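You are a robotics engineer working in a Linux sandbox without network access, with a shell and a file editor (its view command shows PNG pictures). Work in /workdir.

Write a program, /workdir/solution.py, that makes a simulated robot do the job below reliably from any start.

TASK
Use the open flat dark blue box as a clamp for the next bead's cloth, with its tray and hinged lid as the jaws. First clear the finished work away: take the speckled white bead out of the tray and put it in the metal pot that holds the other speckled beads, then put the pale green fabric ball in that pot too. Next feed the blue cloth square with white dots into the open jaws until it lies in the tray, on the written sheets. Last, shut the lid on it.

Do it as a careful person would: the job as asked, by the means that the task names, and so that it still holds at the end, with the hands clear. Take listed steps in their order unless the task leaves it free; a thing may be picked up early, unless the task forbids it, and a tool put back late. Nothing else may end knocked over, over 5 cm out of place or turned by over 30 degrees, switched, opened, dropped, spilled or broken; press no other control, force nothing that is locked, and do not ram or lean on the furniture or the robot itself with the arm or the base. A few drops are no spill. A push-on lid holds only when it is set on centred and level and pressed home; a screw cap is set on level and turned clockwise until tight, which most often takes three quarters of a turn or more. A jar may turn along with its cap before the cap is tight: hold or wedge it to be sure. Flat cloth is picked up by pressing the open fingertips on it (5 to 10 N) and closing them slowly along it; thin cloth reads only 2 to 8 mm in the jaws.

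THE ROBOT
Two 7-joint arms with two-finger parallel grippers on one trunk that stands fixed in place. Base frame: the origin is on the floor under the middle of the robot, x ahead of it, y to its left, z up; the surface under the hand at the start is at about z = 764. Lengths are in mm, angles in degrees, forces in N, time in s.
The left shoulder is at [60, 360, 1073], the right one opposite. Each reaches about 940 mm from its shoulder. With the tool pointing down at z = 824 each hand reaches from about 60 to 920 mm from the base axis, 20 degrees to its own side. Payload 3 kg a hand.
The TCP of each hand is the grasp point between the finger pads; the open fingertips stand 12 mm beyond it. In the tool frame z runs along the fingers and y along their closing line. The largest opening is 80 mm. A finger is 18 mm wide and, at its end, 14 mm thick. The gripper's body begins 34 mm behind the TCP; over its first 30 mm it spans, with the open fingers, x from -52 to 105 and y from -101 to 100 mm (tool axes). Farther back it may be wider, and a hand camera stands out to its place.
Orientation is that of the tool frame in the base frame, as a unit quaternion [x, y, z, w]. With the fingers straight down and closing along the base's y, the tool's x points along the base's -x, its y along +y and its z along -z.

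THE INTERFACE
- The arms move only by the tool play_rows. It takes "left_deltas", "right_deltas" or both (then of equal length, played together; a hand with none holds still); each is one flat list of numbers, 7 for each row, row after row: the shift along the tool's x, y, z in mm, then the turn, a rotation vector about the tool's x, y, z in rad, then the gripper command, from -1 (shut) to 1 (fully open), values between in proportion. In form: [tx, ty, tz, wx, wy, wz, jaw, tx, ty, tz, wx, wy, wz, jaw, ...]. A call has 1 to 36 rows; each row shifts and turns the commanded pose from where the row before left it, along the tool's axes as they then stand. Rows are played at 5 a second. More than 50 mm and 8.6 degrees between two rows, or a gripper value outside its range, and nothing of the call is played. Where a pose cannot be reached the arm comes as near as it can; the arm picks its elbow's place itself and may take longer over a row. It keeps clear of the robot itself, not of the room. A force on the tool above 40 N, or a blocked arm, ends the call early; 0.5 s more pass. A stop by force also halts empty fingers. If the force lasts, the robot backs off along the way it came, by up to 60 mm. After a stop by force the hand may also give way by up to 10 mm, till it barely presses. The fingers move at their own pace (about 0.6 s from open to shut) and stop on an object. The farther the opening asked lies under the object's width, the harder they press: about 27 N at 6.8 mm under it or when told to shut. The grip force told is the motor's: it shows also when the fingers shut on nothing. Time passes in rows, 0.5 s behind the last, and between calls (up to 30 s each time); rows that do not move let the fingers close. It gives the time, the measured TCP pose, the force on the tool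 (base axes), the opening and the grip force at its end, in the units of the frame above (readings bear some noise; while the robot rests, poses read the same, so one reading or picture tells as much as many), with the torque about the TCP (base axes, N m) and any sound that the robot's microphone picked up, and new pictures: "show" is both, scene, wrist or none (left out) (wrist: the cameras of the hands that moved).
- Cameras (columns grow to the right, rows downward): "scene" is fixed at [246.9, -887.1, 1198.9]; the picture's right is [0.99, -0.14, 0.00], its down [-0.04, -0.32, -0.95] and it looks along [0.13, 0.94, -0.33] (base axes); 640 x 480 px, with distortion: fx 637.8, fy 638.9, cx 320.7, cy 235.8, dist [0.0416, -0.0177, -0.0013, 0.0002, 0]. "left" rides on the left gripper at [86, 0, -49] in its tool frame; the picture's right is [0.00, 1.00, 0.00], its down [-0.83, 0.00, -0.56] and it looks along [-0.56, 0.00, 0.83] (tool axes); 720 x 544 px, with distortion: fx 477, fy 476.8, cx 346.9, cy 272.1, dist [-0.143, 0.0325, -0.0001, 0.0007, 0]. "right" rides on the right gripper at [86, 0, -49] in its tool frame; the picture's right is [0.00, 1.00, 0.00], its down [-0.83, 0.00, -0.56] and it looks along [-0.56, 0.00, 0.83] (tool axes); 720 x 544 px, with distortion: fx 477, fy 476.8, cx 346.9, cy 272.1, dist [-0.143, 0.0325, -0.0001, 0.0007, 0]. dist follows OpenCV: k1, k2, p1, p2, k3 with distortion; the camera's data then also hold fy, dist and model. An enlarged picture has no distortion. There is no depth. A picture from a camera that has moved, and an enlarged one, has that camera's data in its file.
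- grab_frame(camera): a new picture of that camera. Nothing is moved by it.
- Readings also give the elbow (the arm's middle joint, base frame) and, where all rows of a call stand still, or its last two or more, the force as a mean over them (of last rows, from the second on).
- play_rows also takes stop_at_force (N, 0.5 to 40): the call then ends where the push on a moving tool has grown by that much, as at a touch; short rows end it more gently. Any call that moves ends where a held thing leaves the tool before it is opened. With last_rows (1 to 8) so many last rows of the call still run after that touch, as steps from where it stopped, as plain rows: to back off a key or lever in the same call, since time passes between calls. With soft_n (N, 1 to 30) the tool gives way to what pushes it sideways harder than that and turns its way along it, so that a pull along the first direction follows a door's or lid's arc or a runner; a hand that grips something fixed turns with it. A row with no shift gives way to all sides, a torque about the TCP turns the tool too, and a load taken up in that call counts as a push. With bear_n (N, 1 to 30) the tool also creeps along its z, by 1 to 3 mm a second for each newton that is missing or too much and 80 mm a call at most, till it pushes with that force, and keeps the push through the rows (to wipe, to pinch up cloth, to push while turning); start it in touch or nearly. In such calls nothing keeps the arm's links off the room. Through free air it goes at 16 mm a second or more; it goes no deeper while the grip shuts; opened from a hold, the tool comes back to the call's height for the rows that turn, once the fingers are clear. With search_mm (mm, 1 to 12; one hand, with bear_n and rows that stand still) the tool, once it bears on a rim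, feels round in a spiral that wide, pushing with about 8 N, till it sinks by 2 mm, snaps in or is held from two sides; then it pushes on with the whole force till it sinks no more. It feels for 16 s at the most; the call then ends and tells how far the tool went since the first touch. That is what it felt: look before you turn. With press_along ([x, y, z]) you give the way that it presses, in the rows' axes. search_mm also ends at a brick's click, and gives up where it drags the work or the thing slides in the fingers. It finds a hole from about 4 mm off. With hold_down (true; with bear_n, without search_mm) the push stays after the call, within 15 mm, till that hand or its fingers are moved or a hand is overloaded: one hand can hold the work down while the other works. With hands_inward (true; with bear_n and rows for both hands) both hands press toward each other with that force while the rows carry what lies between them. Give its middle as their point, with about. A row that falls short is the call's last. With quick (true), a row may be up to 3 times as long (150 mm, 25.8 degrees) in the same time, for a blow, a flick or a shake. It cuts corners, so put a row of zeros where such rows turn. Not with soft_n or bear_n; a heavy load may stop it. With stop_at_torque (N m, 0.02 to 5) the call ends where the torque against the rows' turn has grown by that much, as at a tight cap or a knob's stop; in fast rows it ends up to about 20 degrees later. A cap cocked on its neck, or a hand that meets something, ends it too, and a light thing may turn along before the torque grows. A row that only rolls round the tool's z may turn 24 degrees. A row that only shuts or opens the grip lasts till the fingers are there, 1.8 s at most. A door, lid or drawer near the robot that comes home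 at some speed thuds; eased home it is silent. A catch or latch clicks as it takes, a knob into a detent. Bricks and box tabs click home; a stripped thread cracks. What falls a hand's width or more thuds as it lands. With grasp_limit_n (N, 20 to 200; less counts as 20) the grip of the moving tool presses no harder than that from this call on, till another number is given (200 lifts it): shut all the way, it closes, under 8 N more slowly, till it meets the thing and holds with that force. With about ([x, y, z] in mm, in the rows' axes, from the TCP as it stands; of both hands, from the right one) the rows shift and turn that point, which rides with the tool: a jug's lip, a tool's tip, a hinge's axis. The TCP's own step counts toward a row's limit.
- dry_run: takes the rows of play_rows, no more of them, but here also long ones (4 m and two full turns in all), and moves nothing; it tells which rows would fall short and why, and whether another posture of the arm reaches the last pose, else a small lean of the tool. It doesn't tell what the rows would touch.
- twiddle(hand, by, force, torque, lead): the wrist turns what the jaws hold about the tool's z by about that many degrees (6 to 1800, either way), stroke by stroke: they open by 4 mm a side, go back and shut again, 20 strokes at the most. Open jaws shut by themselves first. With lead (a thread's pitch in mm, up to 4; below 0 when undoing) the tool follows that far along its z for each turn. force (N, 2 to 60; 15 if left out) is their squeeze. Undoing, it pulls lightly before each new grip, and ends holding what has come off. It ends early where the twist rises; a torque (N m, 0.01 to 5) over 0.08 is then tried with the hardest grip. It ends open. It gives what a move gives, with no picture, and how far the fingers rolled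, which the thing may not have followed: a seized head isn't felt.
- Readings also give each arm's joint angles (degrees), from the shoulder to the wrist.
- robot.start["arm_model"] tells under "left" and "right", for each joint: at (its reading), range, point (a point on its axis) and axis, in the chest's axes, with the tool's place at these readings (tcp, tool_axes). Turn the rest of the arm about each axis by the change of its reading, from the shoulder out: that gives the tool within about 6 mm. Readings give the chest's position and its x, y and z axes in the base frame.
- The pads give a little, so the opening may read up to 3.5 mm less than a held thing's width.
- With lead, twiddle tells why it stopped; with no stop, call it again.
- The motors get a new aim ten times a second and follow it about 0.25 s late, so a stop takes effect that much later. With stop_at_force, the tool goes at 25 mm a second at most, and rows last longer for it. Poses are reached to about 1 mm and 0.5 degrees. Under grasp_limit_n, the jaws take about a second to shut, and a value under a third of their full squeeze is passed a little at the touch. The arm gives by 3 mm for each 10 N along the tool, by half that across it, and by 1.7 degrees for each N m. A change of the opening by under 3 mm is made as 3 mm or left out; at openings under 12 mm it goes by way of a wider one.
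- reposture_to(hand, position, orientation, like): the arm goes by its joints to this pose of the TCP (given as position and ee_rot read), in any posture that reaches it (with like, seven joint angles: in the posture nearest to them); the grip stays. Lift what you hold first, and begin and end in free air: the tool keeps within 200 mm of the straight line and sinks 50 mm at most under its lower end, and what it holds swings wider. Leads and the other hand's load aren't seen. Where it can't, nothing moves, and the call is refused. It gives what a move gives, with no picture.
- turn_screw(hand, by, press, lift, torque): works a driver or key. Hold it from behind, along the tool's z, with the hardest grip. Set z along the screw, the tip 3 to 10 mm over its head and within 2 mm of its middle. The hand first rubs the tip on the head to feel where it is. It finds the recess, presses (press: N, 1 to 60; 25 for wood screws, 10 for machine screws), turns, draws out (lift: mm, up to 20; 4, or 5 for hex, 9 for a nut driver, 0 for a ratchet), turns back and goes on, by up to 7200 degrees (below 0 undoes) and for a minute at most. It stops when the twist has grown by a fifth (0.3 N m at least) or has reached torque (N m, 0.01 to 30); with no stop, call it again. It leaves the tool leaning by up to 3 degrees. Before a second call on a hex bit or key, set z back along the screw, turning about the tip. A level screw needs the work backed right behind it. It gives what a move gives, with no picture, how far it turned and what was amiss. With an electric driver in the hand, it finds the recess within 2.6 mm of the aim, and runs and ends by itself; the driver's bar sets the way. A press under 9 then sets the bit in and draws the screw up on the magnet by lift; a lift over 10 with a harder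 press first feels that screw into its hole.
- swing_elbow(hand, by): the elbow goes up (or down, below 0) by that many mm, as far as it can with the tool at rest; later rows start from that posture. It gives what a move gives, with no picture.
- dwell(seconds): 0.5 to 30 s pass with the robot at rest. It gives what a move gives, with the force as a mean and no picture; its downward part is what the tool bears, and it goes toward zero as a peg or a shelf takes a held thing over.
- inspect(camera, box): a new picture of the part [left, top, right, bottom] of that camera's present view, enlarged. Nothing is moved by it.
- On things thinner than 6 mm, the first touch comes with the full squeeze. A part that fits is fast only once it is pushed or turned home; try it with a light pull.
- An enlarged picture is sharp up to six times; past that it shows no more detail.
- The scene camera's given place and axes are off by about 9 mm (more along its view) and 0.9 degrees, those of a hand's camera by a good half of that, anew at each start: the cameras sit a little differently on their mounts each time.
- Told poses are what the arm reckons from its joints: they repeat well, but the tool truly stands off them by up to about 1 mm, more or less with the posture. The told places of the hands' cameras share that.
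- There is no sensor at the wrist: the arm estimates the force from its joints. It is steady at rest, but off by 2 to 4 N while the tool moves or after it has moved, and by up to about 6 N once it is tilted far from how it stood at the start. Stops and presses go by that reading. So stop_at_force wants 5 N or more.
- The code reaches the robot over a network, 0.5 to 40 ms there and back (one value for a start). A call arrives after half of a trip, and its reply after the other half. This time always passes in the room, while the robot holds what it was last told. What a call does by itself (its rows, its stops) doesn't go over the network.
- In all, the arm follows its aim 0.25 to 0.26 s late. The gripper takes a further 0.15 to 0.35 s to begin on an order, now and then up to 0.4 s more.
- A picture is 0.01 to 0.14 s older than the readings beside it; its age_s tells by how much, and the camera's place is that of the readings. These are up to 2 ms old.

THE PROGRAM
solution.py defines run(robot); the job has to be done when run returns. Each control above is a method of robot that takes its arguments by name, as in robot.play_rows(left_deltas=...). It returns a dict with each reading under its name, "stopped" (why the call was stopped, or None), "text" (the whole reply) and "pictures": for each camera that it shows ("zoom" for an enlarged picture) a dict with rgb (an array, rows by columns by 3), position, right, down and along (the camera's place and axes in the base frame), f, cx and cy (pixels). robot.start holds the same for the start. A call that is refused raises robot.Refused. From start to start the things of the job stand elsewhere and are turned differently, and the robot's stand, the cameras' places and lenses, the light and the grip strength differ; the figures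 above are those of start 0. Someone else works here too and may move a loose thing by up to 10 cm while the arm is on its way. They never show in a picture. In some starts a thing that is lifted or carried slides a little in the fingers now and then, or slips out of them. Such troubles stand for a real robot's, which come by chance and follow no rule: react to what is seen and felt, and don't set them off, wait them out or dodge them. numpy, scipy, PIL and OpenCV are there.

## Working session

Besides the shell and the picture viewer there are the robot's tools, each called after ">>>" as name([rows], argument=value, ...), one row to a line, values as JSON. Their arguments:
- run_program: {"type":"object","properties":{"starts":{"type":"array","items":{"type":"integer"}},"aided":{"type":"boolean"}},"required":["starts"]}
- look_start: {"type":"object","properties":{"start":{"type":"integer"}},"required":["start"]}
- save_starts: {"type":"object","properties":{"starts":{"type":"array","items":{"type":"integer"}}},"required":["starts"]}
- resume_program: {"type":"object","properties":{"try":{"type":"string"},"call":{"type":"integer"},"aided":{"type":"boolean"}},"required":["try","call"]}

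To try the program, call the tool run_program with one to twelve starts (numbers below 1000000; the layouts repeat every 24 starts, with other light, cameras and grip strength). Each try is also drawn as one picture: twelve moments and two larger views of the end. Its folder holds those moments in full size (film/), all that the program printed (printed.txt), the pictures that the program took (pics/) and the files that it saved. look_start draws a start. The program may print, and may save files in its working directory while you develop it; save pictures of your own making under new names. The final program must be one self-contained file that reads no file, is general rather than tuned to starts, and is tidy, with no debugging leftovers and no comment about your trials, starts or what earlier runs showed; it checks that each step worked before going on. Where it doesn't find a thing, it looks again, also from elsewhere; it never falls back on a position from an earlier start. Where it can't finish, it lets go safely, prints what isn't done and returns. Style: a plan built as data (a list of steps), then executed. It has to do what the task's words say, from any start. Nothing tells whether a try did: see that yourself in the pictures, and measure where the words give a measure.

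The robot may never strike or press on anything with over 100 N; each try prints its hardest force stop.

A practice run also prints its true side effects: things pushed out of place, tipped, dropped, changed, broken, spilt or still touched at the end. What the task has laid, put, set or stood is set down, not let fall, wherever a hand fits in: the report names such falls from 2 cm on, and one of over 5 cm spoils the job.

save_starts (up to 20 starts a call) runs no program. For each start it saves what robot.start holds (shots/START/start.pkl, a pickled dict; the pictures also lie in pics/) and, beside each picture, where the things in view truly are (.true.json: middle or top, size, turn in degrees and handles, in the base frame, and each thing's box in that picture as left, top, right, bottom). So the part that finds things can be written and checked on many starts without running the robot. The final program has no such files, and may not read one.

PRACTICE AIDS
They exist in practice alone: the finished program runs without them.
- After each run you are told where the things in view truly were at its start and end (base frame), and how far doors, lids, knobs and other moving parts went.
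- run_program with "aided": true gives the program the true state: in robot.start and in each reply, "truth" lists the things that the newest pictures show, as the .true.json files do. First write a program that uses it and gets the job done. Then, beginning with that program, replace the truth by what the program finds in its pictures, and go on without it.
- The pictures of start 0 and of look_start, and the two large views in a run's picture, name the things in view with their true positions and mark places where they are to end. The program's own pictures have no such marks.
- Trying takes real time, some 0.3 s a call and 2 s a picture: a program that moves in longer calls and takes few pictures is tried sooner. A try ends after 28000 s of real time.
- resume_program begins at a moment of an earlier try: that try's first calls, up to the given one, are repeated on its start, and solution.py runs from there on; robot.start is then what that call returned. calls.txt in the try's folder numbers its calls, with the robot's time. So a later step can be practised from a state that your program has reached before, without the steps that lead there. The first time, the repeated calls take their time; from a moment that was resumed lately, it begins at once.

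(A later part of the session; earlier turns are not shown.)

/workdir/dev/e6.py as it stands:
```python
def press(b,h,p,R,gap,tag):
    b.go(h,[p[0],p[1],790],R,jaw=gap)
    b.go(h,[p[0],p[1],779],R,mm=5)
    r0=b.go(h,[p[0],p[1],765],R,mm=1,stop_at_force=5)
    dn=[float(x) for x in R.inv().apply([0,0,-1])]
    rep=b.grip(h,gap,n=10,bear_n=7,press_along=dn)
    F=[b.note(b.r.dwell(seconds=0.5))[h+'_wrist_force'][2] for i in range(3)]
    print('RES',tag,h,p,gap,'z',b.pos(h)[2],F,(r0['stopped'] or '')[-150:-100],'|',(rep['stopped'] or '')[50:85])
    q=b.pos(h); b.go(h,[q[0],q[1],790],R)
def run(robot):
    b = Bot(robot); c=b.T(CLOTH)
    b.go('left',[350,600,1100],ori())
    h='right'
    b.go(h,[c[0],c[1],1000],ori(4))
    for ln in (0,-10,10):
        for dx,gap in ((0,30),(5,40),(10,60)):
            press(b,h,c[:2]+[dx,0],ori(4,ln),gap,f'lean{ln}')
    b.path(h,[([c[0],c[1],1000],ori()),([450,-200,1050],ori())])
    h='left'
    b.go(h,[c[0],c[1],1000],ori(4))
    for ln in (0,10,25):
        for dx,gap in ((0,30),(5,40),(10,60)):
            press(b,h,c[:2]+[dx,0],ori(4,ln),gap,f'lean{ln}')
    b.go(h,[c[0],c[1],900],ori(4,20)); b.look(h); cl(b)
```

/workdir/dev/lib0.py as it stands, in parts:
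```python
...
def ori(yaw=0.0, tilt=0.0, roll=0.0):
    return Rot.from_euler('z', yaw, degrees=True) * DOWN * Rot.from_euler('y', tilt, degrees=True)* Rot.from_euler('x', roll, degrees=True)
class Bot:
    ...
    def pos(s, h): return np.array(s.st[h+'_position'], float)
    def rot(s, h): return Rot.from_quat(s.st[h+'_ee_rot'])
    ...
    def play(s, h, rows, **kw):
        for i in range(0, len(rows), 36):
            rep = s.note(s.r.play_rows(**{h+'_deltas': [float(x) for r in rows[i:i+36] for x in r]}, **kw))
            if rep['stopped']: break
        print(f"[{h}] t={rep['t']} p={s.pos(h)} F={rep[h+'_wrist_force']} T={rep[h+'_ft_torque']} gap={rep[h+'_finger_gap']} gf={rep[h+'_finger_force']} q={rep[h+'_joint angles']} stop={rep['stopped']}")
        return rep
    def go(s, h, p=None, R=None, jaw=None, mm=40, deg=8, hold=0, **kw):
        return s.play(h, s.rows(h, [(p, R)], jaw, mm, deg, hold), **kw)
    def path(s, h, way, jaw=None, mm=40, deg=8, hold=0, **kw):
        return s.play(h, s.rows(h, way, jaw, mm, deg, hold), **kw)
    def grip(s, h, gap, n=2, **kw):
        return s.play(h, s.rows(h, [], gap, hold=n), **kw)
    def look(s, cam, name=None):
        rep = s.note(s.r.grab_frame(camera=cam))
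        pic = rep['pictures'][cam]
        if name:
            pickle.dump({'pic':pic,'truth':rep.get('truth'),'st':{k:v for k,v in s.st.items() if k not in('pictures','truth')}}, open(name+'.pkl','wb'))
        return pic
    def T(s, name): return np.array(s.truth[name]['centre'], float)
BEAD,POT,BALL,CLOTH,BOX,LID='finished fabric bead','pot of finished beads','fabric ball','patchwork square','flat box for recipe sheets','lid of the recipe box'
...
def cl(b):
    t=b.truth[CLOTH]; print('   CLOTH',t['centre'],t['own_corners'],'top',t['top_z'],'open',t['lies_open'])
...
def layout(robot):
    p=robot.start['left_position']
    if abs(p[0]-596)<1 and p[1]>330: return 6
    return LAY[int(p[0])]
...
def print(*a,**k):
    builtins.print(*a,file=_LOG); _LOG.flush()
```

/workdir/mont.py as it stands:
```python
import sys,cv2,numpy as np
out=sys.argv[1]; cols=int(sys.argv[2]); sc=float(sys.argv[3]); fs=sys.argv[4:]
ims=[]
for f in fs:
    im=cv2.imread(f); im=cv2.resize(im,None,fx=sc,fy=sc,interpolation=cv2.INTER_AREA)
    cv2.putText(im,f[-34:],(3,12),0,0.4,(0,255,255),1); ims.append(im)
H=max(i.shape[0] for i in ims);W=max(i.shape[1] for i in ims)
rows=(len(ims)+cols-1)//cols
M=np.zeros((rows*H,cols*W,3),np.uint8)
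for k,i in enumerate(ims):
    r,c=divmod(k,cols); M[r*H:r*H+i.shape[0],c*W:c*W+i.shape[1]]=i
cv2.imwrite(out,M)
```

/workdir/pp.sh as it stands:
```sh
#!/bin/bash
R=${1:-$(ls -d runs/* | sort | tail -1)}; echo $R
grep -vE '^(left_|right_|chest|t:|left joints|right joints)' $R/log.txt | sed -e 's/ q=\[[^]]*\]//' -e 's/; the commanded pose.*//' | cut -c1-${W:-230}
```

>>> run_program(starts=[1], aided=true)

```text
start 1: the program ran to its end; ended at 204 s after 150 calls; force stops 6, the hardest at 67 N; side effects: none; picture: runs/008_start1/film.png
truly, at the start (base frame, mm): finished fabric bead middle [388.0, 41.0, 777.0], turned -91.0 degrees; pot of finished beads middle [333.0, -426.0, 790.0], turned 64.0 degrees; fabric ball middle [655.0, -69.0, 781.0], turned -90.0 degrees; patchwork square middle [370.0, 290.0, 760.0], its own corners [[311.0, 341.0, 760.0], [319.0, 231.0, 760.0], [429.0, 239.0, 760.0], [421.0, 349.0, 760.0]], 100% lying open; flat box for recipe sheets middle [410.0, 70.0, 766.0], turned -90.0 degrees; lid of the recipe box middle [502.0, 70.0, 837.0], turned to 110.0 degrees (shut 0.0, open 110.0); stray fabric scrap middle [634.0, -109.0, 766.0], its own corners [[628.0, -95.0, 766.0], [627.0, -117.0, 766.0], [639.0, -118.0, 766.0], [640.0, -107.0, 766.0]], 100% lying open; leather thimble middle [666.0, -125.0, 772.0], turned -82.0 degrees; fabric scrap middle [680.0, -176.0, 766.0], its own corners [[677.0, -171.0, 766.0], [675.0, -181.0, 766.0], [682.0, -184.0, 766.0], [685.0, -170.0, 767.0]], 100% lying open; fabric scrap middle [681.0, -169.0, 766.0], its own corners [[677.0, -168.0, 766.0], [677.0, -172.0, 766.0], [686.0, -169.0, 766.0], [682.0, -165.0, 766.0]], 100% lying open; fabric scrap middle [685.0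, -181.0, 766.0], its own corners [[683.0, -177.0, 767.0], [681.0, -185.0, 766.0], [687.0, -186.0, 766.0], [689.0, -177.0, 766.0]], 100% lying open; fabric scrap middle [688.0, -164.0, 766.0], its own corners [[685.0, -160.0, 766.0], [685.0, -169.0, 766.0], [690.0, -168.0, 766.0], [692.0, -159.0, 766.0]], 100% lying open; fabric scrap middle [695.0, -174.0, 766.0], its own corners [[686.0, -169.0, 767.0], [684.0, -178.0, 766.0], [703.0, -179.0, 766.0], [709.0, -170.0, 766.0]], 100% lying open; fabric scrap middle [698.0, -158.0, 766.0], its own corners [[693.0, -157.0, 766.0], [693.0, -162.0, 766.0], [703.0, -162.0, 766.0], [702.0, -152.0, 766.0]], 100% lying open; bail of the pot of finished beads middle [355.0, -381.0, 822.0], turned to -0.0 degrees (shut 0.0, open 165.0); fabric scrap middle [699.0, -166.0, 766.0], its own corners [[690.0, -161.0, 766.0], [687.0, -171.0, 766.0], [710.0, -172.0, 766.0], [710.0, -160.0, 766.0]], 100% lying open
truly, at the end (base frame, mm): finished fabric bead middle [388.0, 41.0, 777.0], turned -91.0 degrees; pot of finished beads middle [333.0, -426.0, 790.0], turned 64.0 degrees; fabric ball middle [655.0, -69.0, 781.0], turned -90.0 degrees; patchwork square middle [374.0, 295.0, 760.0], its own corners [[317.0, 348.0, 760.0], [321.0, 238.0, 760.0], [431.0, 241.0, 760.0], [427.0, 351.0, 760.0]], 100% lying open; flat box for recipe sheets middle [410.0, 70.0, 766.0], turned -90.0 degrees; lid of the recipe box middle [502.0, 70.0, 837.0], turned to 110.0 degrees (shut 0.0, open 110.0); recipe sheet middle [410.0, 70.0, 764.0], its own corners [[351.0, 134.0, 764.0], [354.0, 4.0, 764.0], [469.0, 6.0, 764.0], [466.0, 136.0, 764.0]], 100% lying open; recipe sheet middle [410.0, 70.0, 764.0], its own corners [[354.0, 136.0, 764.0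], [351.0, 6.0, 764.0], [466.0, 4.0, 764.0], [469.0, 134.0, 764.0]], 100% lying open; bail of the pot of finished beads middle [355.0, -381.0, 822.0], turned to -0.0 degrees (shut 0.0, open 165.0); stray fabric scrap middle [634.0, -109.0, 766.0], its own corners [[628.0, -95.0, 766.0], [627.0, -117.0, 766.0], [639.0, -118.0, 766.0], [640.0, -107.0, 766.0]], 100% lying open; sewing box lid middle [642.0, -381.0, 813.0], turned to -0.0 degrees (shut 0.0, open 93.0); finished fabric bead middle [336.0, -398.0, 777.0], turned -36.0 degrees; leather thimble middle [666.0, -125.0, 772.0], turned -82.0 degrees; finished fabric bead middle [359.0, -415.0, 777.0], turned -36.0 degrees; fabric scrap middle [680.0, -176.0, 766.0], its own corners [[677.0, -171.0, 766.0], [675.0, -181.0, 766.0], [682.0, -184.0, 766.0], [685.0, -170.0, 767.0]], 100% lying open; fabric scrap middle [681.0, -169.0, 766.0], its own corners [[677.0, -168.0, 766.0], [677.0, -172.0, 766.0], [686.0, -169.0, 766.0], [682.0, -165.0, 766.0]], 100% lying open
truly, parts that move: lid of the recipe box turns from 0 (shut) to 110 (open) degrees: 110 at the start, 110 to 110 on the way, 110 at the end; bail of the pot of finished beads turns from 0 (shut) to 165 (open) degrees: -0 at the start, -0 to -0 on the way, -0 at the end; craft scale tare button slides from 0 (shut) to 2 (open) mm: -0 at the start, -0 to -0 on the way, -0 at the end; sewing box lid turns from 0 (shut) to 93 (open) degrees: -0 at the start, -0 to -0 on the way, -0 at the end
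```

```bash
cd /workdir; ./pp.sh | grep -E 'RES|CLOTH'
```

```text
RES lean0 right [370. 290.] 30 z 773.1 [6.9, 6.9, 7.0] row 9 (right hand): the force on the tool changed  | 
RES lean0 right [375. 290.] 40 z 773.4 [6.8, 6.8, 6.8] row 9 (right hand): the force on the tool changed  | 
RES lean0 right [380. 290.] 60 z 773.3 [7.0, 6.7, 6.8] ow 11 (right hand): the force on the tool changed  | 
RES lean-10 right [370. 290.] 30 z 774.6 [7.7, 7.6, 8.0] ow 10 (right hand): the force on the tool changed  | 
RES lean-10 right [375. 290.] 40 z 774.5 [7.9, 7.8, 8.0] row 8 (right hand): the force on the tool changed  | 
RES lean-10 right [380. 290.] 60 z 774.6 [7.0, 6.9, 7.1] row 9 (right hand): the force on the tool changed  | 
RES lean10 right [370. 290.] 30 z 774.5 [6.3, 6.5, 6.4] row 9 (right hand): the force on the tool changed  | 
RES lean10 right [375. 290.] 40 z 774.4 [7.9, 8.1, 7.9] ow 10 (right hand): the force on the tool changed  | 
RES lean10 right [380. 290.] 60 z 774.4 [7.8, 7.8, 8.0] row 8 (right hand): the force on the tool changed  | 
RES lean0 left [370. 290.] 30 z 773.6 [1.0, 0.2, 0.1]  row 7 (left hand): the force on the tool changed  | l passed its limit at 53 N (the rea
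RES lean0 left [375. 290.] 40 z 773.7 [7.6, 5.1, 5.2]  row 7 (left hand): the force on the tool changed  | l passed its limit at 61 N (the rea
RES lean0 left [380. 290.] 60 z 773.7 [5.0, 0.3, 2.7]  row 7 (left hand): the force on the tool changed  | l passed its limit at 46 N (the rea
RES lean10 left [370. 290.] 30 z 775.0 [0.0, 0.6, 0.6]  row 7 (left hand): the force on the tool changed  | l passed its limit at 67 N (the rea
RES lean10 left [375. 290.] 40 z 775.1 [1.0, 0.9, 0.8]  row 7 (left hand): the force on the tool changed  | l passed its limit at 57 N (the rea
RES lean10 left [380. 290.] 60 z 774.8 [3.3, 0.6, 7.1]  row 6 (left hand): the force on the tool changed  | l passed its limit at 62 N (the rea
RES lean25 left [370. 290.] 30 z 775.9 [0.5, 1.0, 11.9]  row 5 (left hand): the force on the tool changed  | 
RES lean25 left [375. 290.] 40 z 775.8 [0.6, 1.2, 32.8]  row 6 (left hand): the force on the tool changed  | 
RES lean25 left [380. 290.] 60 z 776.1 [0.9, 1.9, 25.8]  row 6 (left hand): the force on the tool changed  | 
   CLOTH [374.0, 295.0, 760.0] [[317.0, 348.0, 760.0], [321.0, 238.0, 760.0], [431.0, 241.0, 760.0], [427.0, 351.0, 760.0]] top 760.0 open 1.0
```

```bash
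cd /workdir; python3 - <<'E'
s=open('dev/e6.py').read()
s=s[:s.index('def run')]+'''
def drag(b,h,R,pts,gap=60):
    p=pts[0]
    b.go(h,[p[0],p[1],790],R,jaw=gap)
    b.go(h,[p[0],p[1],765],R,mm=2,stop_at_force=5)
    dn=[float(x) for x in R.inv().apply([0,0,-1])]
    b.grip(h,gap,n=4,bear_n=5,press_along=dn)
    for q in pts[1:]:
        z=b.pos(h)[2]
        b.go(h,[q[0],q[1],z],None,mm=12,bear_n=5,press_along=dn)
    b.go(h,b.pos(h)+[0,0,100]); b.look(h); cl(b)
def run(robot):
    b = Bot(robot); c=b.T(CLOTH)
    b.go('left',[350,600,1100],ori())
    h='right'
    b.go(h,[c[0],c[1],1000],ori(4))
    drag(b,h,ori(4),[c[:2],[275,290],[275,-80],[400,-150]])
    c=b.T(CLOTH)
    b.path(h,[([c[0],c[1],1000],ori()),([480,-450,1100],ori())])
    h='left'
    b.path(h,[([400,200,1050],ori(-20)),([c[0],c[1],1000],ori(-30))])
    for dx,gap in ((0,30),(5,40),(10,60)):
        press(b,h,c[:2]+[dx,0],ori(-30),gap,'far')
    b.path(h,[([c[0],c[1],1000],ori(-30)),([400,400,1100],ori())])
    h='right'
    b.go(h,[c[0],c[1],1000],ori(4))
    drag(b,h,ori(4),[c[:2],[380,-270]])
    c=b.T(CLOTH)
    for dx,gap in ((0,30),(5,40),(10,60)):
        press(b,h,c[:2]+[dx,0],ori(4,10),gap,'near')
'''
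open('dev/e7.py','w').write(s)
E
cat dev/lib0.py dev/e7.py > solution.py
```

```text
(no output)
```

>>> run_program(starts=[1], aided=true)

```text
start 1: the program ran to its end; ended at 115 s after 68 calls; force stops 3, the hardest at 65 N; side effects: none; picture: runs/009_start1/film.png
truly, at the start (base frame, mm): finished fabric bead middle [388.0, 41.0, 777.0], turned -91.0 degrees; pot of finished beads middle [333.0, -426.0, 790.0], turned 64.0 degrees; fabric ball middle [655.0, -69.0, 781.0], turned -90.0 degrees; patchwork square middle [370.0, 290.0, 760.0], its own corners [[311.0, 341.0, 760.0], [319.0, 231.0, 760.0], [429.0, 239.0, 760.0], [421.0, 349.0, 760.0]], 100% lying open; flat box for recipe sheets middle [410.0, 70.0, 766.0], turned -90.0 degrees; lid of the recipe box middle [502.0, 70.0, 837.0], turned to 110.0 degrees (shut 0.0, open 110.0); stray fabric scrap middle [634.0, -109.0, 766.0], its own corners [[628.0, -95.0, 766.0], [627.0, -117.0, 766.0], [639.0, -118.0, 766.0], [640.0, -107.0, 766.0]], 100% lying open; leather thimble middle [666.0, -125.0, 772.0], turned -82.0 degrees; fabric scrap middle [680.0, -176.0, 766.0], its own corners [[677.0, -171.0, 766.0], [675.0, -181.0, 766.0], [682.0, -184.0, 766.0], [685.0, -170.0, 767.0]], 100% lying open; fabric scrap middle [681.0, -169.0, 766.0], its own corners [[677.0, -168.0, 766.0], [677.0, -172.0, 766.0], [686.0, -169.0, 766.0], [682.0, -165.0, 766.0]], 100% lying open; fabric scrap middle [685.0, -181.0, 766.0], its own corners [[683.0, -177.0, 767.0], [681.0, -185.0, 766.0], [687.0, -186.0, 766.0], [689.0, -177.0, 766.0]], 100% lying open; fabric scrap middle [688.0, -164.0, 766.0], its own corners [[685.0, -160.0, 766.0], [685.0, -169.0, 766.0], [690.0, -168.0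, 766.0], [692.0, -159.0, 766.0]], 100% lying open; fabric scrap middle [695.0, -174.0, 766.0], its own corners [[686.0, -169.0, 767.0], [684.0, -178.0, 766.0], [703.0, -179.0, 766.0], [709.0, -170.0, 766.0]], 100% lying open; fabric scrap middle [698.0, -158.0, 766.0], its own corners [[693.0, -157.0, 766.0], [693.0, -162.0, 766.0], [703.0, -162.0, 766.0], [702.0, -152.0, 766.0]], 100% lying open; bail of the pot of finished beads middle [355.0, -381.0, 822.0], turned to -0.0 degrees (shut 0.0, open 165.0); fabric scrap middle [699.0, -166.0, 766.0], its own corners [[690.0, -161.0, 766.0], [687.0, -171.0, 766.0], [710.0, -172.0, 766.0], [710.0, -160.0, 766.0]], 100% lying open
truly, at the end (base frame, mm): finished fabric bead middle [388.0, 41.0, 777.0], turned -91.0 degrees; pot of finished beads middle [327.0, -437.0, 790.0], turned 61.0 degrees; fabric ball middle [655.0, -69.0, 781.0], turned -90.0 degrees; patchwork square middle [383.0, -270.0, 760.0], its own corners [[325.0, -218.0, 760.0], [332.0, -328.0, 760.0], [442.0, -321.0, 760.0], [434.0, -211.0, 760.0]], 100% lying open; flat box for recipe sheets middle [410.0, 70.0, 766.0], turned -90.0 degrees; lid of the recipe box middle [502.0, 70.0, 837.0], turned to 110.0 degrees (shut 0.0, open 110.0); bail of the pot of finished beads middle [352.0, -393.0, 822.0], turned to -0.0 degrees (shut 0.0, open 165.0); finished fabric bead middle [332.0, -409.0, 777.0], turned -39.0 degrees; finished fabric bead middle [354.0, -427.0, 777.0], turned -39.0 degrees; finished fabric bead middle [305.0, -420.0, 777.0], turned -39.0 degrees; finished fabric bead middle [327.0, -437.0, 777.0], turned -39.0 degrees; finished fabric bead middle [350.0, -455.0, 777.0], turned -39.0 degrees; finished fabric bead middle [301.0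, -448.0, 777.0], turned -39.0 degrees; finished fabric bead middle [323.0, -466.0, 777.0], turned -39.0 degrees; sewing box lid middle [642.0, -381.0, 813.0], turned to -0.0 degrees (shut 0.0, open 93.0); sewing box middle [642.0, -381.0, 785.0], turned -91.0 degrees
truly, parts that move: lid of the recipe box turns from 0 (shut) to 110 (open) degrees: 110 at the start, 110 to 110 on the way, 110 at the end; bail of the pot of finished beads turns from 0 (shut) to 165 (open) degrees: -0 at the start, -0 to -0 on the way, -0 at the end; craft scale tare button slides from 0 (shut) to 2 (open) mm: -0 at the start, -0 to -0 on the way, -0 at the end; top drawer of the notions chest slides from 0 (shut) to 140 (open) mm: 0 at the start, 0 to 0 on the way, 0 at the end; second drawer of the notions chest slides from 0 (shut) to 140 (open) mm: 0 at the start, 0 to 0 on the way, 0 at the end; sewing box lid turns from 0 (shut) to 93 (open) degrees: -0 at the start, -0 to -0 on the way, -0 at the end; third drawer of the notions chest slides from 0 (shut) to 140 (open) mm: 0 at the start, 0 to 0 on the way, 0 at the end
```

```bash
cd /workdir; ./pp.sh | grep -E 'RES|CLOTH|limit'
```

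```text
   CLOTH [399.0, -151.0, 760.0] [[340.0, -100.0, 760.0], [348.0, -209.0, 760.0], [458.0, -201.0, 760.0], [450.0, -92.0, 760.0]] top 760.0 open 1.0
RES far left [ 399. -151.] 30 z 773.5 [6.8, 6.8, 6.8]  row 9 (left hand): the force on the tool changed  | 
RES far left [ 404. -151.] 40 z 773.7 [5.6, 5.5, 5.6]  row 7 (left hand): the force on the tool changed  | 
RES far left [ 409. -151.] 60 z 773.7 [6.8, 6.8, 6.8] row 10 (left hand): the force on the tool changed  | 
   CLOTH [381.0, -270.0, 760.0] [[322.0, -219.0, 760.0], [330.0, -329.0, 760.0], [439.0, -321.0, 760.0], [431.0, -211.0, 760.0]] top 760.0 open 1.0
[right] t=92.6 p=[ 381.8 -269.8  775.1] F=[-0.2, -0.2, 0.0] T=[-0.12, -0.07, 0.11] gap=29.9 gf=0.0 stop=stopped in row 4 (right hand): the force on the tool passed its limit at 65 N (the readings are from after the stop)
RES near right [ 381. -270.] 30 z 774.8 [-0.2, -0.4, -0.4] row 7 (right hand): the force on the tool changed  | ol passed its limit at 65 N (the re
[right] t=101.8 p=[ 386.8 -269.6  775. ] F=[0.2, 0.3, 0.3] T=[-0.13, -0.11, 0.13] gap=40.0 gf=0.1 stop=stopped in row 4 (right hand): the force on the tool passed its limit at 65 N (the readings are from after the stop)
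RES near right [ 386. -270.] 40 z 774.8 [3.6, 0.8, 0.9] row 7 (right hand): the force on the tool changed  | ol passed its limit at 65 N (the re
[right] t=110.9 p=[ 391.6 -269.6  774.9] F=[1.9, 0.0, -0.5] T=[-0.16, 0.22, 0.11] gap=60.1 gf=0.0 stop=stopped in row 3 (right hand): the force on the tool passed its limit at 52 N (the readings are from after the stop)
RES near right [ 391. -270.] 60 z 774.9 [-0.2, -0.2, -0.2] row 6 (right hand): the force on the tool changed  | ol passed its limit at 52 N (the re
```

```bash
cd /workdir; cat >> dev/lib0.py <<'E'
def down(b,h): return [float(x) for x in b.rot(h).inv().apply([0,0,-1])]
def touch(b,h,p,R,gap,z=760,bear=7,n=4):
    b.go(h,[p[0],p[1],z+20],R,jaw=gap)
    b.go(h,[p[0],p[1],z+6],R,mm=2,stop_at_force=5)
    return b.grip(h,gap,n=n,bear_n=bear,press_along=down(b,h))
def jaws(b,h,gaps,**kw):
    b.jaw[h]=gaps[-1]
    return b.play(h,[[0,0,0,0,0,0,float(np.clip(g/40-1,-1,1))] for g in gaps],**kw)
def pinch(b,h,p,R,gap,z=760,bear=7,step=4,**kw):
    touch(b,h,p,R,gap,z,bear)
    return jaws(b,h,list(np.arange(gap-step,3.5,-step))+[0,0],bear_n=bear,press_along=down(b,h),**kw)
def spread(b,h,gap,bear=6,step=5):
    g0=b.st[h+'_finger_gap']
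    return jaws(b,h,list(np.arange(g0+step,gap-3,step))+[gap,gap],bear_n=bear,press_along=down(b,h))
def cls(b,h,tag):
    b.look(h); t=b.truth[CLOTH]; print('RES',tag,'gap',b.st[h+'_finger_gap'],'gf',b.st[h+'_finger_force'],'z',b.pos(h)[2],'|',t['centre'],[[int(v) for v in c] for c in t['own_corners']],'top',t['top_z'],'open',t['lies_open'])
E
cat > dev/e8.py <<'E'
def run(robot):
    b = Bot(robot); c=b.T(CLOTH); k=layout(robot)
    b.go('left',[350,600,1100],ori())
    h='right'
    yaw,off={1:(94,[0,-38]),3:(4,[0,-30]),4:(49,[0,0])}[k]
    R=ori(yaw)
    b.go(h,[c[0],c[1],1000],R)
    for gap in (20,28,36,44):
        c=b.T(CLOTH); p=c[:2]+off
        pinch(b,h,p,R,gap,grasp_limit_n=200)
        q=b.pos(h)
        b.go(h,q+[0,0,20],mm=5); cls(b,h,f'lift{gap}')
        b.go(h,q+[0,0,-5],mm=3,stop_at_force=5)
        b.grip(h,0,n=3,bear_n=6)
        spread(b,h,gap+8)
        b.go(h,q+[0,0,80],mm=20); cls(b,h,f'back{gap}')
E
cat dev/lib0.py dev/e8.py > solution.py
```

```text
(no output)
```

>>> run_program(starts=[1,3,4], aided=true)

```text
start 1: the program ran to its end; ended at 88 s after 46 calls; force stops 0; side effects: none; picture: runs/010_start1/film.png
truly, at the start (base frame, mm): finished fabric bead middle [388.0, 41.0, 777.0], turned -91.0 degrees; pot of finished beads middle [333.0, -426.0, 790.0], turned 64.0 degrees; fabric ball middle [655.0, -69.0, 781.0], turned -90.0 degrees; patchwork square middle [370.0, 290.0, 760.0], its own corners [[311.0, 341.0, 760.0], [319.0, 231.0, 760.0], [429.0, 239.0, 760.0], [421.0, 349.0, 760.0]], 100% lying open; flat box for recipe sheets middle [410.0, 70.0, 766.0], turned -90.0 degrees; lid of the recipe box middle [502.0, 70.0, 837.0], turned to 110.0 degrees (shut 0.0, open 110.0); stray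 fabric scrap middle [634.0, -109.0, 766.0], its own corners [[628.0, -95.0, 766.0], [627.0, -117.0, 766.0], [639.0, -118.0, 766.0], [640.0, -107.0, 766.0]], 100% lying open; leather thimble middle [666.0, -125.0, 772.0], turned -82.0 degrees; fabric scrap middle [680.0, -176.0, 766.0], its own corners [[677.0, -171.0, 766.0], [675.0, -181.0, 766.0], [682.0, -184.0, 766.0], [685.0, -170.0, 767.0]], 100% lying open; fabric scrap middle [681.0, -169.0, 766.0], its own corners [[677.0, -168.0, 766.0], [677.0, -172.0, 766.0], [686.0, -169.0, 766.0], [682.0, -165.0, 766.0]], 100% lying open; fabric scrap middle [685.0, -181.0, 766.0], its own corners [[683.0, -177.0, 767.0], [681.0, -185.0, 766.0], [687.0, -186.0, 766.0], [689.0, -177.0, 766.0]], 100% lying open; fabric scrap middle [688.0, -164.0, 766.0], its own corners [[685.0, -160.0, 766.0], [685.0, -169.0, 766.0], [690.0, -168.0, 766.0], [692.0, -159.0, 766.0]], 100% lying open; fabric scrap middle [695.0, -174.0, 766.0], its own corners [[686.0, -169.0, 767.0], [684.0, -178.0, 766.0], [703.0, -179.0, 766.0], [709.0, -170.0, 766.0]], 100% lying open; fabric scrap middle [698.0, -158.0, 766.0], its own corners [[693.0, -157.0, 766.0], [693.0, -162.0, 766.0], [703.0, -162.0, 766.0], [702.0, -152.0, 766.0]], 100% lying open; bail of the pot of finished beads middle [355.0, -381.0, 822.0], turned to -0.0 degrees (shut 0.0, open 165.0); fabric scrap middle [699.0, -166.0, 766.0], its own corners [[690.0, -161.0, 766.0], [687.0, -171.0, 766.0], [710.0, -172.0, 766.0], [710.0, -160.0, 766.0]], 100% lying open
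truly, at the end (base frame, mm): finished fabric bead middle [388.0, 41.0, 777.0], turned -91.0 degrees; pot of finished beads middle [333.0, -426.0, 790.0], turned 64.0 degrees; fabric ball middle [655.0, -69.0, 781.0], turned -90.0 degrees; patchwork square middle [333.0, 262.0, 760.0], its own corners [[273.0, 257.0, 760.0], [307.0, 225.0, 760.0], [392.0, 243.0, 760.0], [350.0, 324.0, 760.0]], 61% lying open; flat box for recipe sheets middle [410.0, 70.0, 766.0], turned -90.0 degrees; lid of the recipe box middle [502.0, 70.0, 837.0], turned to 110.0 degrees (shut 0.0, open 110.0); recipe sheet middle [410.0, 70.0, 764.0], its own corners [[351.0, 134.0, 764.0], [354.0, 4.0, 764.0], [469.0, 6.0, 764.0], [466.0, 136.0, 764.0]], 100% lying open; recipe sheet middle [410.0, 70.0, 764.0], its own corners [[354.0, 136.0, 764.0], [351.0, 6.0, 764.0], [466.0, 4.0, 764.0], [469.0, 134.0, 764.0]], 100% lying open; frosted craft mat middle [685.0, 0.0, 765.0], turned -90.0 degrees; scrap bowl middle [740.0, 355.0, 782.0], turned -90.0 degrees; pincushion middle [775.0, 168.0, 788.0], turned -90.0 degrees; finished fabric bead middle [705.0, 477.0, 773.0], turned -90.0 degrees
truly, parts that move: lid of the recipe box turns from 0 (shut) to 110 (open) degrees: 110 at the start, 110 to 110 on the way, 110 at the end; bail of the pot of finished beads turns from 0 (shut) to 165 (open) degrees: -0 at the start, -0 to -0 on the way, -0 at the end; craft scale tare button slides from 0 (shut) to 2 (open) mm: -0 at the start, -0 to -0 on the way, -0 at the end

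start 3: the program ran to its end; ended at 86 s after 46 calls; force stops 0; side effects: none; picture: runs/010_start3/film.png
truly, at the start (base frame, mm): finished fabric bead middle [388.0, 41.0, 777.0], turned -91.0 degrees; pot of finished beads middle [330.0, -231.0, 790.0], turned 144.0 degrees; fabric ball middle [655.0, -69.0, 781.0], turned -90.0 degrees; patchwork square middle [370.0, 290.0, 760.0], its own corners [[311.0, 341.0, 760.0], [319.0, 231.0, 760.0], [429.0, 239.0, 760.0], [421.0, 349.0, 760.0]], 100% lying open; flat box for recipe sheets middle [410.0, 70.0, 766.0], turned -90.0 degrees; lid of the recipe box middle [502.0, 70.0, 837.0], turned to 110.0 degrees (shut 0.0, open 110.0); glass-headed pin middle [761.0, 183.0, 809.0], turned -47.0 degrees; glass-headed pin middle [752.0, 166.0, 808.0], turned 4.0 degrees; glass-headed pin middle [779.0, 191.0, 808.0], turned -99.0 degrees; scrap bowl middle [740.0, 355.0, 782.0], turned -90.0 degrees; bail of the small aluminium pot middle [775.0, -256.0, 828.0], turned to -0.0 degrees (shut 0.0, open 165.0); long darning needle middle [762.0, 149.0, 817.0], turned 56.0 degrees; glass-headed pin middle [793.0, 178.0, 809.0], turned -150.0 degrees; glass-headed pin middle [781.0, 149.0, 809.0], turned 107.0 degrees; threaded needle middle [654.0, -78.0, 787.0], turned 83.0 degrees; glass-headed pin middle [797.0, 159.0, 808.0], turned 159.0 degrees
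truly, at the end (base frame, mm): finished fabric bead middle [388.0, 41.0, 777.0], turned -91.0 degrees; pot of finished beads middle [330.0, -231.0, 790.0], turned 144.0 degrees; fabric ball middle [655.0, -69.0, 781.0], turned -90.0 degrees; patchwork square middle [373.0, 308.0, 761.0], its own corners [[315.0, 340.0, 760.0], [351.0, 260.0, 760.0], [392.0, 267.0, 760.0], [421.0, 358.0, 760.0]], 69% lying open; flat box for recipe sheets middle [410.0, 70.0, 766.0], turned -90.0 degrees; lid of the recipe box middle [502.0, 70.0, 837.0], turned to 110.0 degrees (shut 0.0, open 110.0); recipe sheet middle [410.0, 70.0, 764.0], its own corners [[351.0, 134.0, 764.0], [354.0, 4.0, 764.0], [469.0, 6.0, 764.0], [466.0, 136.0, 764.0]], 100% lying open; recipe sheet middle [410.0, 70.0, 764.0], its own corners [[354.0, 136.0, 764.0], [351.0, 6.0, 764.0], [466.0, 4.0, 764.0], [469.0, 134.0, 764.0]], 100% lying open; scrap bowl middle [740.0, 355.0, 782.0], turned -90.0 degrees; glass-headed pin middle [752.0, 166.0, 808.0], turned 4.0 degrees; glass-headed pin middle [761.0, 183.0, 809.0], turned -47.0 degrees; finished fabric bead middle [705.0, 477.0, 773.0], turned -90.0 degrees; long darning needle middle [762.0, 149.0, 817.0], turned 56.0 degrees; glass-headed pin middle [779.0, 191.0, 808.0], turned -99.0 degrees; pincushion middle [775.0, 168.0, 788.0], turned -90.0 degrees; frosted craft mat middle [685.0, 0.0, 765.0], turned -90.0 degrees
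truly, parts that move: lid of the recipe box turns from 0 (shut) to 110 (open) degrees: 110 at the start, 110 to 110 on the way, 110 at the end; bail of the small aluminium pot turns from 0 (shut) to 165 (open) degrees: -0 at the start, -0 to -0 on the way, -0 at the end

start 4: the program ran to its end; ended at 77 s after 46 calls; force stops 0; side effects: none; picture: runs/010_start4/film.png
truly, at the start (base frame, mm): finished fabric bead middle [388.0, 41.0, 777.0], turned -91.0 degrees; pot of finished beads middle [306.0, -409.0, 790.0], turned 168.0 degrees; fabric ball middle [655.0, -70.0, 781.0], turned -90.0 degrees; patchwork square middle [370.0, 290.0, 760.0], its own corners [[311.0, 341.0, 760.0], [319.0, 231.0, 760.0], [429.0, 239.0, 760.0], [421.0, 349.0, 760.0]], 100% lying open; flat box for recipe sheets middle [410.0, 70.0, 766.0], turned -90.0 degrees; lid of the recipe box middle [502.0, 70.0, 837.0], turned to 110.0 degrees (shut 0.0, open 110.0); bail of the small aluminium pot middle [775.0, -256.0, 828.0], turned to -0.0 degrees (shut 0.0, open 165.0); small aluminium pot middle [771.0, -205.0, 796.0], turned -85.0 degrees; fabric scrap middle [685.0, -181.0, 766.0], its own corners [[683.0, -177.0, 767.0], [681.0, -185.0, 766.0], [687.0, -186.0, 766.0], [689.0, -177.0, 766.0]], 100% lying open; fabric scrap middle [680.0, -176.0, 766.0], its own corners [[677.0, -171.0, 766.0], [675.0, -181.0, 766.0], [682.0, -184.0, 766.0], [685.0, -170.0, 767.0]], 100% lying open; sewing box lid middle [641.0, -381.0, 813.0], turned to -0.0 degrees (shut 0.0, open 93.0); fabric scrap middle [698.0, -186.0, 766.0], its own corners [[692.0, -181.0, 766.0], [699.0, -190.0, 766.0], [702.0, -191.0, 766.0], [700.0, -183.0, 766.0]], 100% lying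 open; thread cone middle [775.0, -207.0, 787.0], turned -135.0 degrees; fabric scrap middle [681.0, -169.0, 766.0], its own corners [[677.0, -168.0, 766.0], [677.0, -172.0, 766.0], [686.0, -170.0, 766.0], [682.0, -165.0, 766.0]], 100% lying open; fabric scrap middle [699.0, -181.0, 766.0], its own corners [[694.0, -178.0, 766.0], [694.0, -185.0, 766.0], [704.0, -185.0, 766.0], [705.0, -177.0, 766.0]], 100% lying open; fabric scrap middle [695.0, -174.0, 766.0], its own corners [[686.0, -169.0, 767.0], [684.0, -178.0, 766.0], [703.0, -179.0, 766.0], [709.0, -170.0, 766.0]], 100% lying open
truly, at the end (base frame, mm): finished fabric bead middle [388.0, 41.0, 777.0], turned -91.0 degrees; pot of finished beads middle [306.0, -409.0, 790.0], turned 168.0 degrees; fabric ball middle [655.0, -70.0, 781.0], turned -90.0 degrees; patchwork square middle [369.0, 299.0, 760.0], its own corners [[347.0, 345.0, 760.0], [325.0, 279.0, 760.0], [404.0, 256.0, 760.0], [406.0, 323.0, 760.0]], 41% lying open; flat box for recipe sheets middle [410.0, 70.0, 766.0], turned -90.0 degrees; lid of the recipe box middle [502.0, 70.0, 837.0], turned to 110.0 degrees (shut 0.0, open 110.0); recipe sheet middle [410.0, 70.0, 764.0], its own corners [[351.0, 134.0, 764.0], [354.0, 4.0, 764.0], [469.0, 6.0, 764.0], [466.0, 136.0, 764.0]], 100% lying open; recipe sheet middle [410.0, 70.0, 764.0], its own corners [[354.0, 136.0, 764.0], [351.0, 6.0, 764.0], [466.0, 4.0, 764.0], [469.0, 134.0, 764.0]], 100% lying open; scrap bowl middle [740.0, 355.0, 782.0], turned -90.0 degrees; finished fabric bead middle [705.0, 477.0, 773.0], turned -90.0 degrees; long darning needle middle [762.0, 149.0, 817.0], turned 56.0 degrees; craft scale tare button middle [674.0, 580.0, 779.0], slid to -0.0 (shut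 0.0, open 2.0); pincushion middle [775.0, 168.0, 788.0], turned -90.0 degrees; glass-headed pin middle [781.0, 148.0, 809.0], turned 107.0 degrees; frosted craft mat middle [685.0, 0.0, 765.0], turned -90.0 degrees
truly, parts that move: lid of the recipe box turns from 0 (shut) to 110 (open) degrees: 110 at the start, 110 to 110 on the way, 110 at the end; bail of the small aluminium pot turns from 0 (shut) to 165 (open) degrees: -0 at the start, -0 to -0 on the way, -0 at the end; sewing box lid turns from 0 (shut) to 93 (open) degrees: -0 at the start, -0 to -0 on the way, -0 at the end; craft scale tare button slides from 0 (shut) to 2 (open) mm: -0 at the start, -0 to -0 on the way, -0 at the end
```

```bash
cd /workdir; for r in $(ls -d runs/* | tail -3); do ./pp.sh $r | grep -E 'RES|limit'; done;  python3 mont.py v/a.png 8 0.34 $(for r in $(ls -d runs/* | tail -3); do ls $r/pics/*.png | grep -v scene | tail -n 8; done)
```

```text
RES lift20 gap 0.0 gf 28.9 z 789.3 | [367.0, 287.0, 760.0] [[306, 331, 760], [329, 230, 760], [417, 236, 760], [415, 345, 760]] top 760.0 open 0.97
RES back20 gap 28.1 gf 0.0 z 849.7 | [367.0, 282.0, 760.0] [[302, 312, 760], [321, 230, 760], [428, 241, 760], [406, 345, 760]] top 760.0 open 0.95
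RES lift28 gap 0.0 gf 28.8 z 788.8 | [363.0, 279.0, 760.0] [[298, 291, 760], [337, 229, 760], [419, 242, 760], [391, 344, 760]] top 760.0 open 0.8
RES back28 gap 35.6 gf 0.0 z 849.3 | [350.0, 276.0, 760.0] [[284, 282, 760], [320, 228, 760], [413, 252, 760], [374, 342, 760]] top 760.0 open 0.79
RES lift36 gap 0.0 gf 28.8 z 789.0 | [347.0, 271.0, 760.0] [[286, 273, 760], [332, 227, 760], [393, 236, 760], [372, 334, 760]] top 760.0 open 0.66
RES back36 gap 43.9 gf 0.1 z 850.0 | [347.0, 266.0, 760.0] [[287, 269, 760], [313, 225, 760], [407, 246, 760], [371, 327, 760]] top 760.0 open 0.66
RES lift44 gap 0.0 gf 28.6 z 790.0 | [348.0, 264.0, 760.0] [[289, 266, 760], [333, 227, 760], [402, 236, 760], [372, 323, 760]] top 760.0 open 0.6
RES back44 gap 52.6 gf 0.0 z 851.3 | [333.0, 262.0, 760.0] [[273, 257, 760], [307, 225, 760], [392, 243, 760], [350, 324, 760]] top 760.0 open 0.61
RES lift20 gap 0.0 gf 3.2 z 789.6 | [372.0, 284.0, 760.0] [[312, 331, 760], [336, 227, 760], [420, 232, 760], [422, 340, 760]] top 760.0 open 0.96
RES back20 gap 27.6 gf 0.0 z 849.3 | [373.0, 286.0, 760.0] [[318, 333, 760], [330, 237, 760], [408, 230, 760], [427, 336, 760]] top 760.0 open 0.86
RES lift28 gap 0.0 gf 30.9 z 788.4 | [374.0, 277.0, 760.0] [[319, 322, 760], [344, 229, 760], [398, 227, 760], [428, 323, 760]] top 761.0 open 0.77
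RES back28 gap 36.0 gf 0.0 z 849.5 | [374.0, 294.0, 760.0] [[319, 339, 760], [337, 246, 760], [399, 245, 760], [428, 342, 760]] top 763.0 open 0.81
RES lift36 gap 1.6 gf 20.7 z 788.7 | [375.0, 281.0, 766.0] [[319, 320, 760], [357, 234, 760], [391, 244, 784], [428, 324, 760]] top 786.0 open 0.7
RES back36 gap 43.7 gf 0.2 z 849.7 | [372.0, 300.0, 760.0] [[314, 337, 760], [340, 251, 760], [395, 256, 760], [422, 350, 760]] top 764.0 open 0.76
RES lift44 gap 1.6 gf 40.4 z 789.6 | [373.0, 282.0, 769.0] [[317, 316, 760], [363, 252, 760], [385, 247, 774], [425, 323, 761]] top 785.0 open 0.61
RES back44 gap 51.5 gf 0.2 z 849.2 | [373.0, 308.0, 761.0] [[315, 340, 760], [351, 260, 760], [392, 267, 760], [421, 358, 760]] top 767.0 open 0.69
RES lift20 gap 0.0 gf 28.7 z 789.0 | [370.0, 290.0, 760.0] [[319, 335, 760], [323, 234, 760], [422, 245, 760], [417, 346, 760]] top 760.0 open 0.92
RES back20 gap 28.1 gf 0.1 z 849.7 | [368.0, 294.0, 760.0] [[316, 340, 760], [325, 244, 760], [420, 247, 760], [412, 345, 760]] top 760.0 open 0.8
RES lift28 gap 0.0 gf 28.7 z 788.8 | [367.0, 297.0, 760.0] [[325, 336, 760], [323, 253, 760], [409, 257, 760], [411, 341, 760]] top 760.0 open 0.64
RES back28 gap 35.3 gf 0.1 z 849.3 | [373.0, 294.0, 760.0] [[329, 339, 760], [332, 253, 760], [419, 251, 760], [414, 336, 760]] top 760.0 open 0.63
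RES lift36 gap 0.0 gf 28.9 z 789.5 | [375.0, 293.0, 760.0] [[344, 329, 760], [337, 255, 760], [412, 261, 760], [410, 333, 760]] top 760.0 open 0.48
RES back36 gap 43.7 gf 0.1 z 849.7 | [371.0, 296.0, 760.0] [[336, 342, 760], [330, 265, 760], [413, 256, 760], [406, 330, 760]] top 760.0 open 0.47
RES lift44 gap 0.0 gf 28.5 z 789.7 | [373.0, 296.0, 760.0] [[352, 331, 760], [334, 270, 760], [400, 264, 760], [402, 330, 760]] top 760.0 open 0.34
RES back44 gap 52.1 gf 0.1 z 850.3 | [369.0, 299.0, 760.0] [[347, 345, 760], [325, 279, 760], [404, 256, 760], [406, 323, 760]] top 760.0 open 0.41
```

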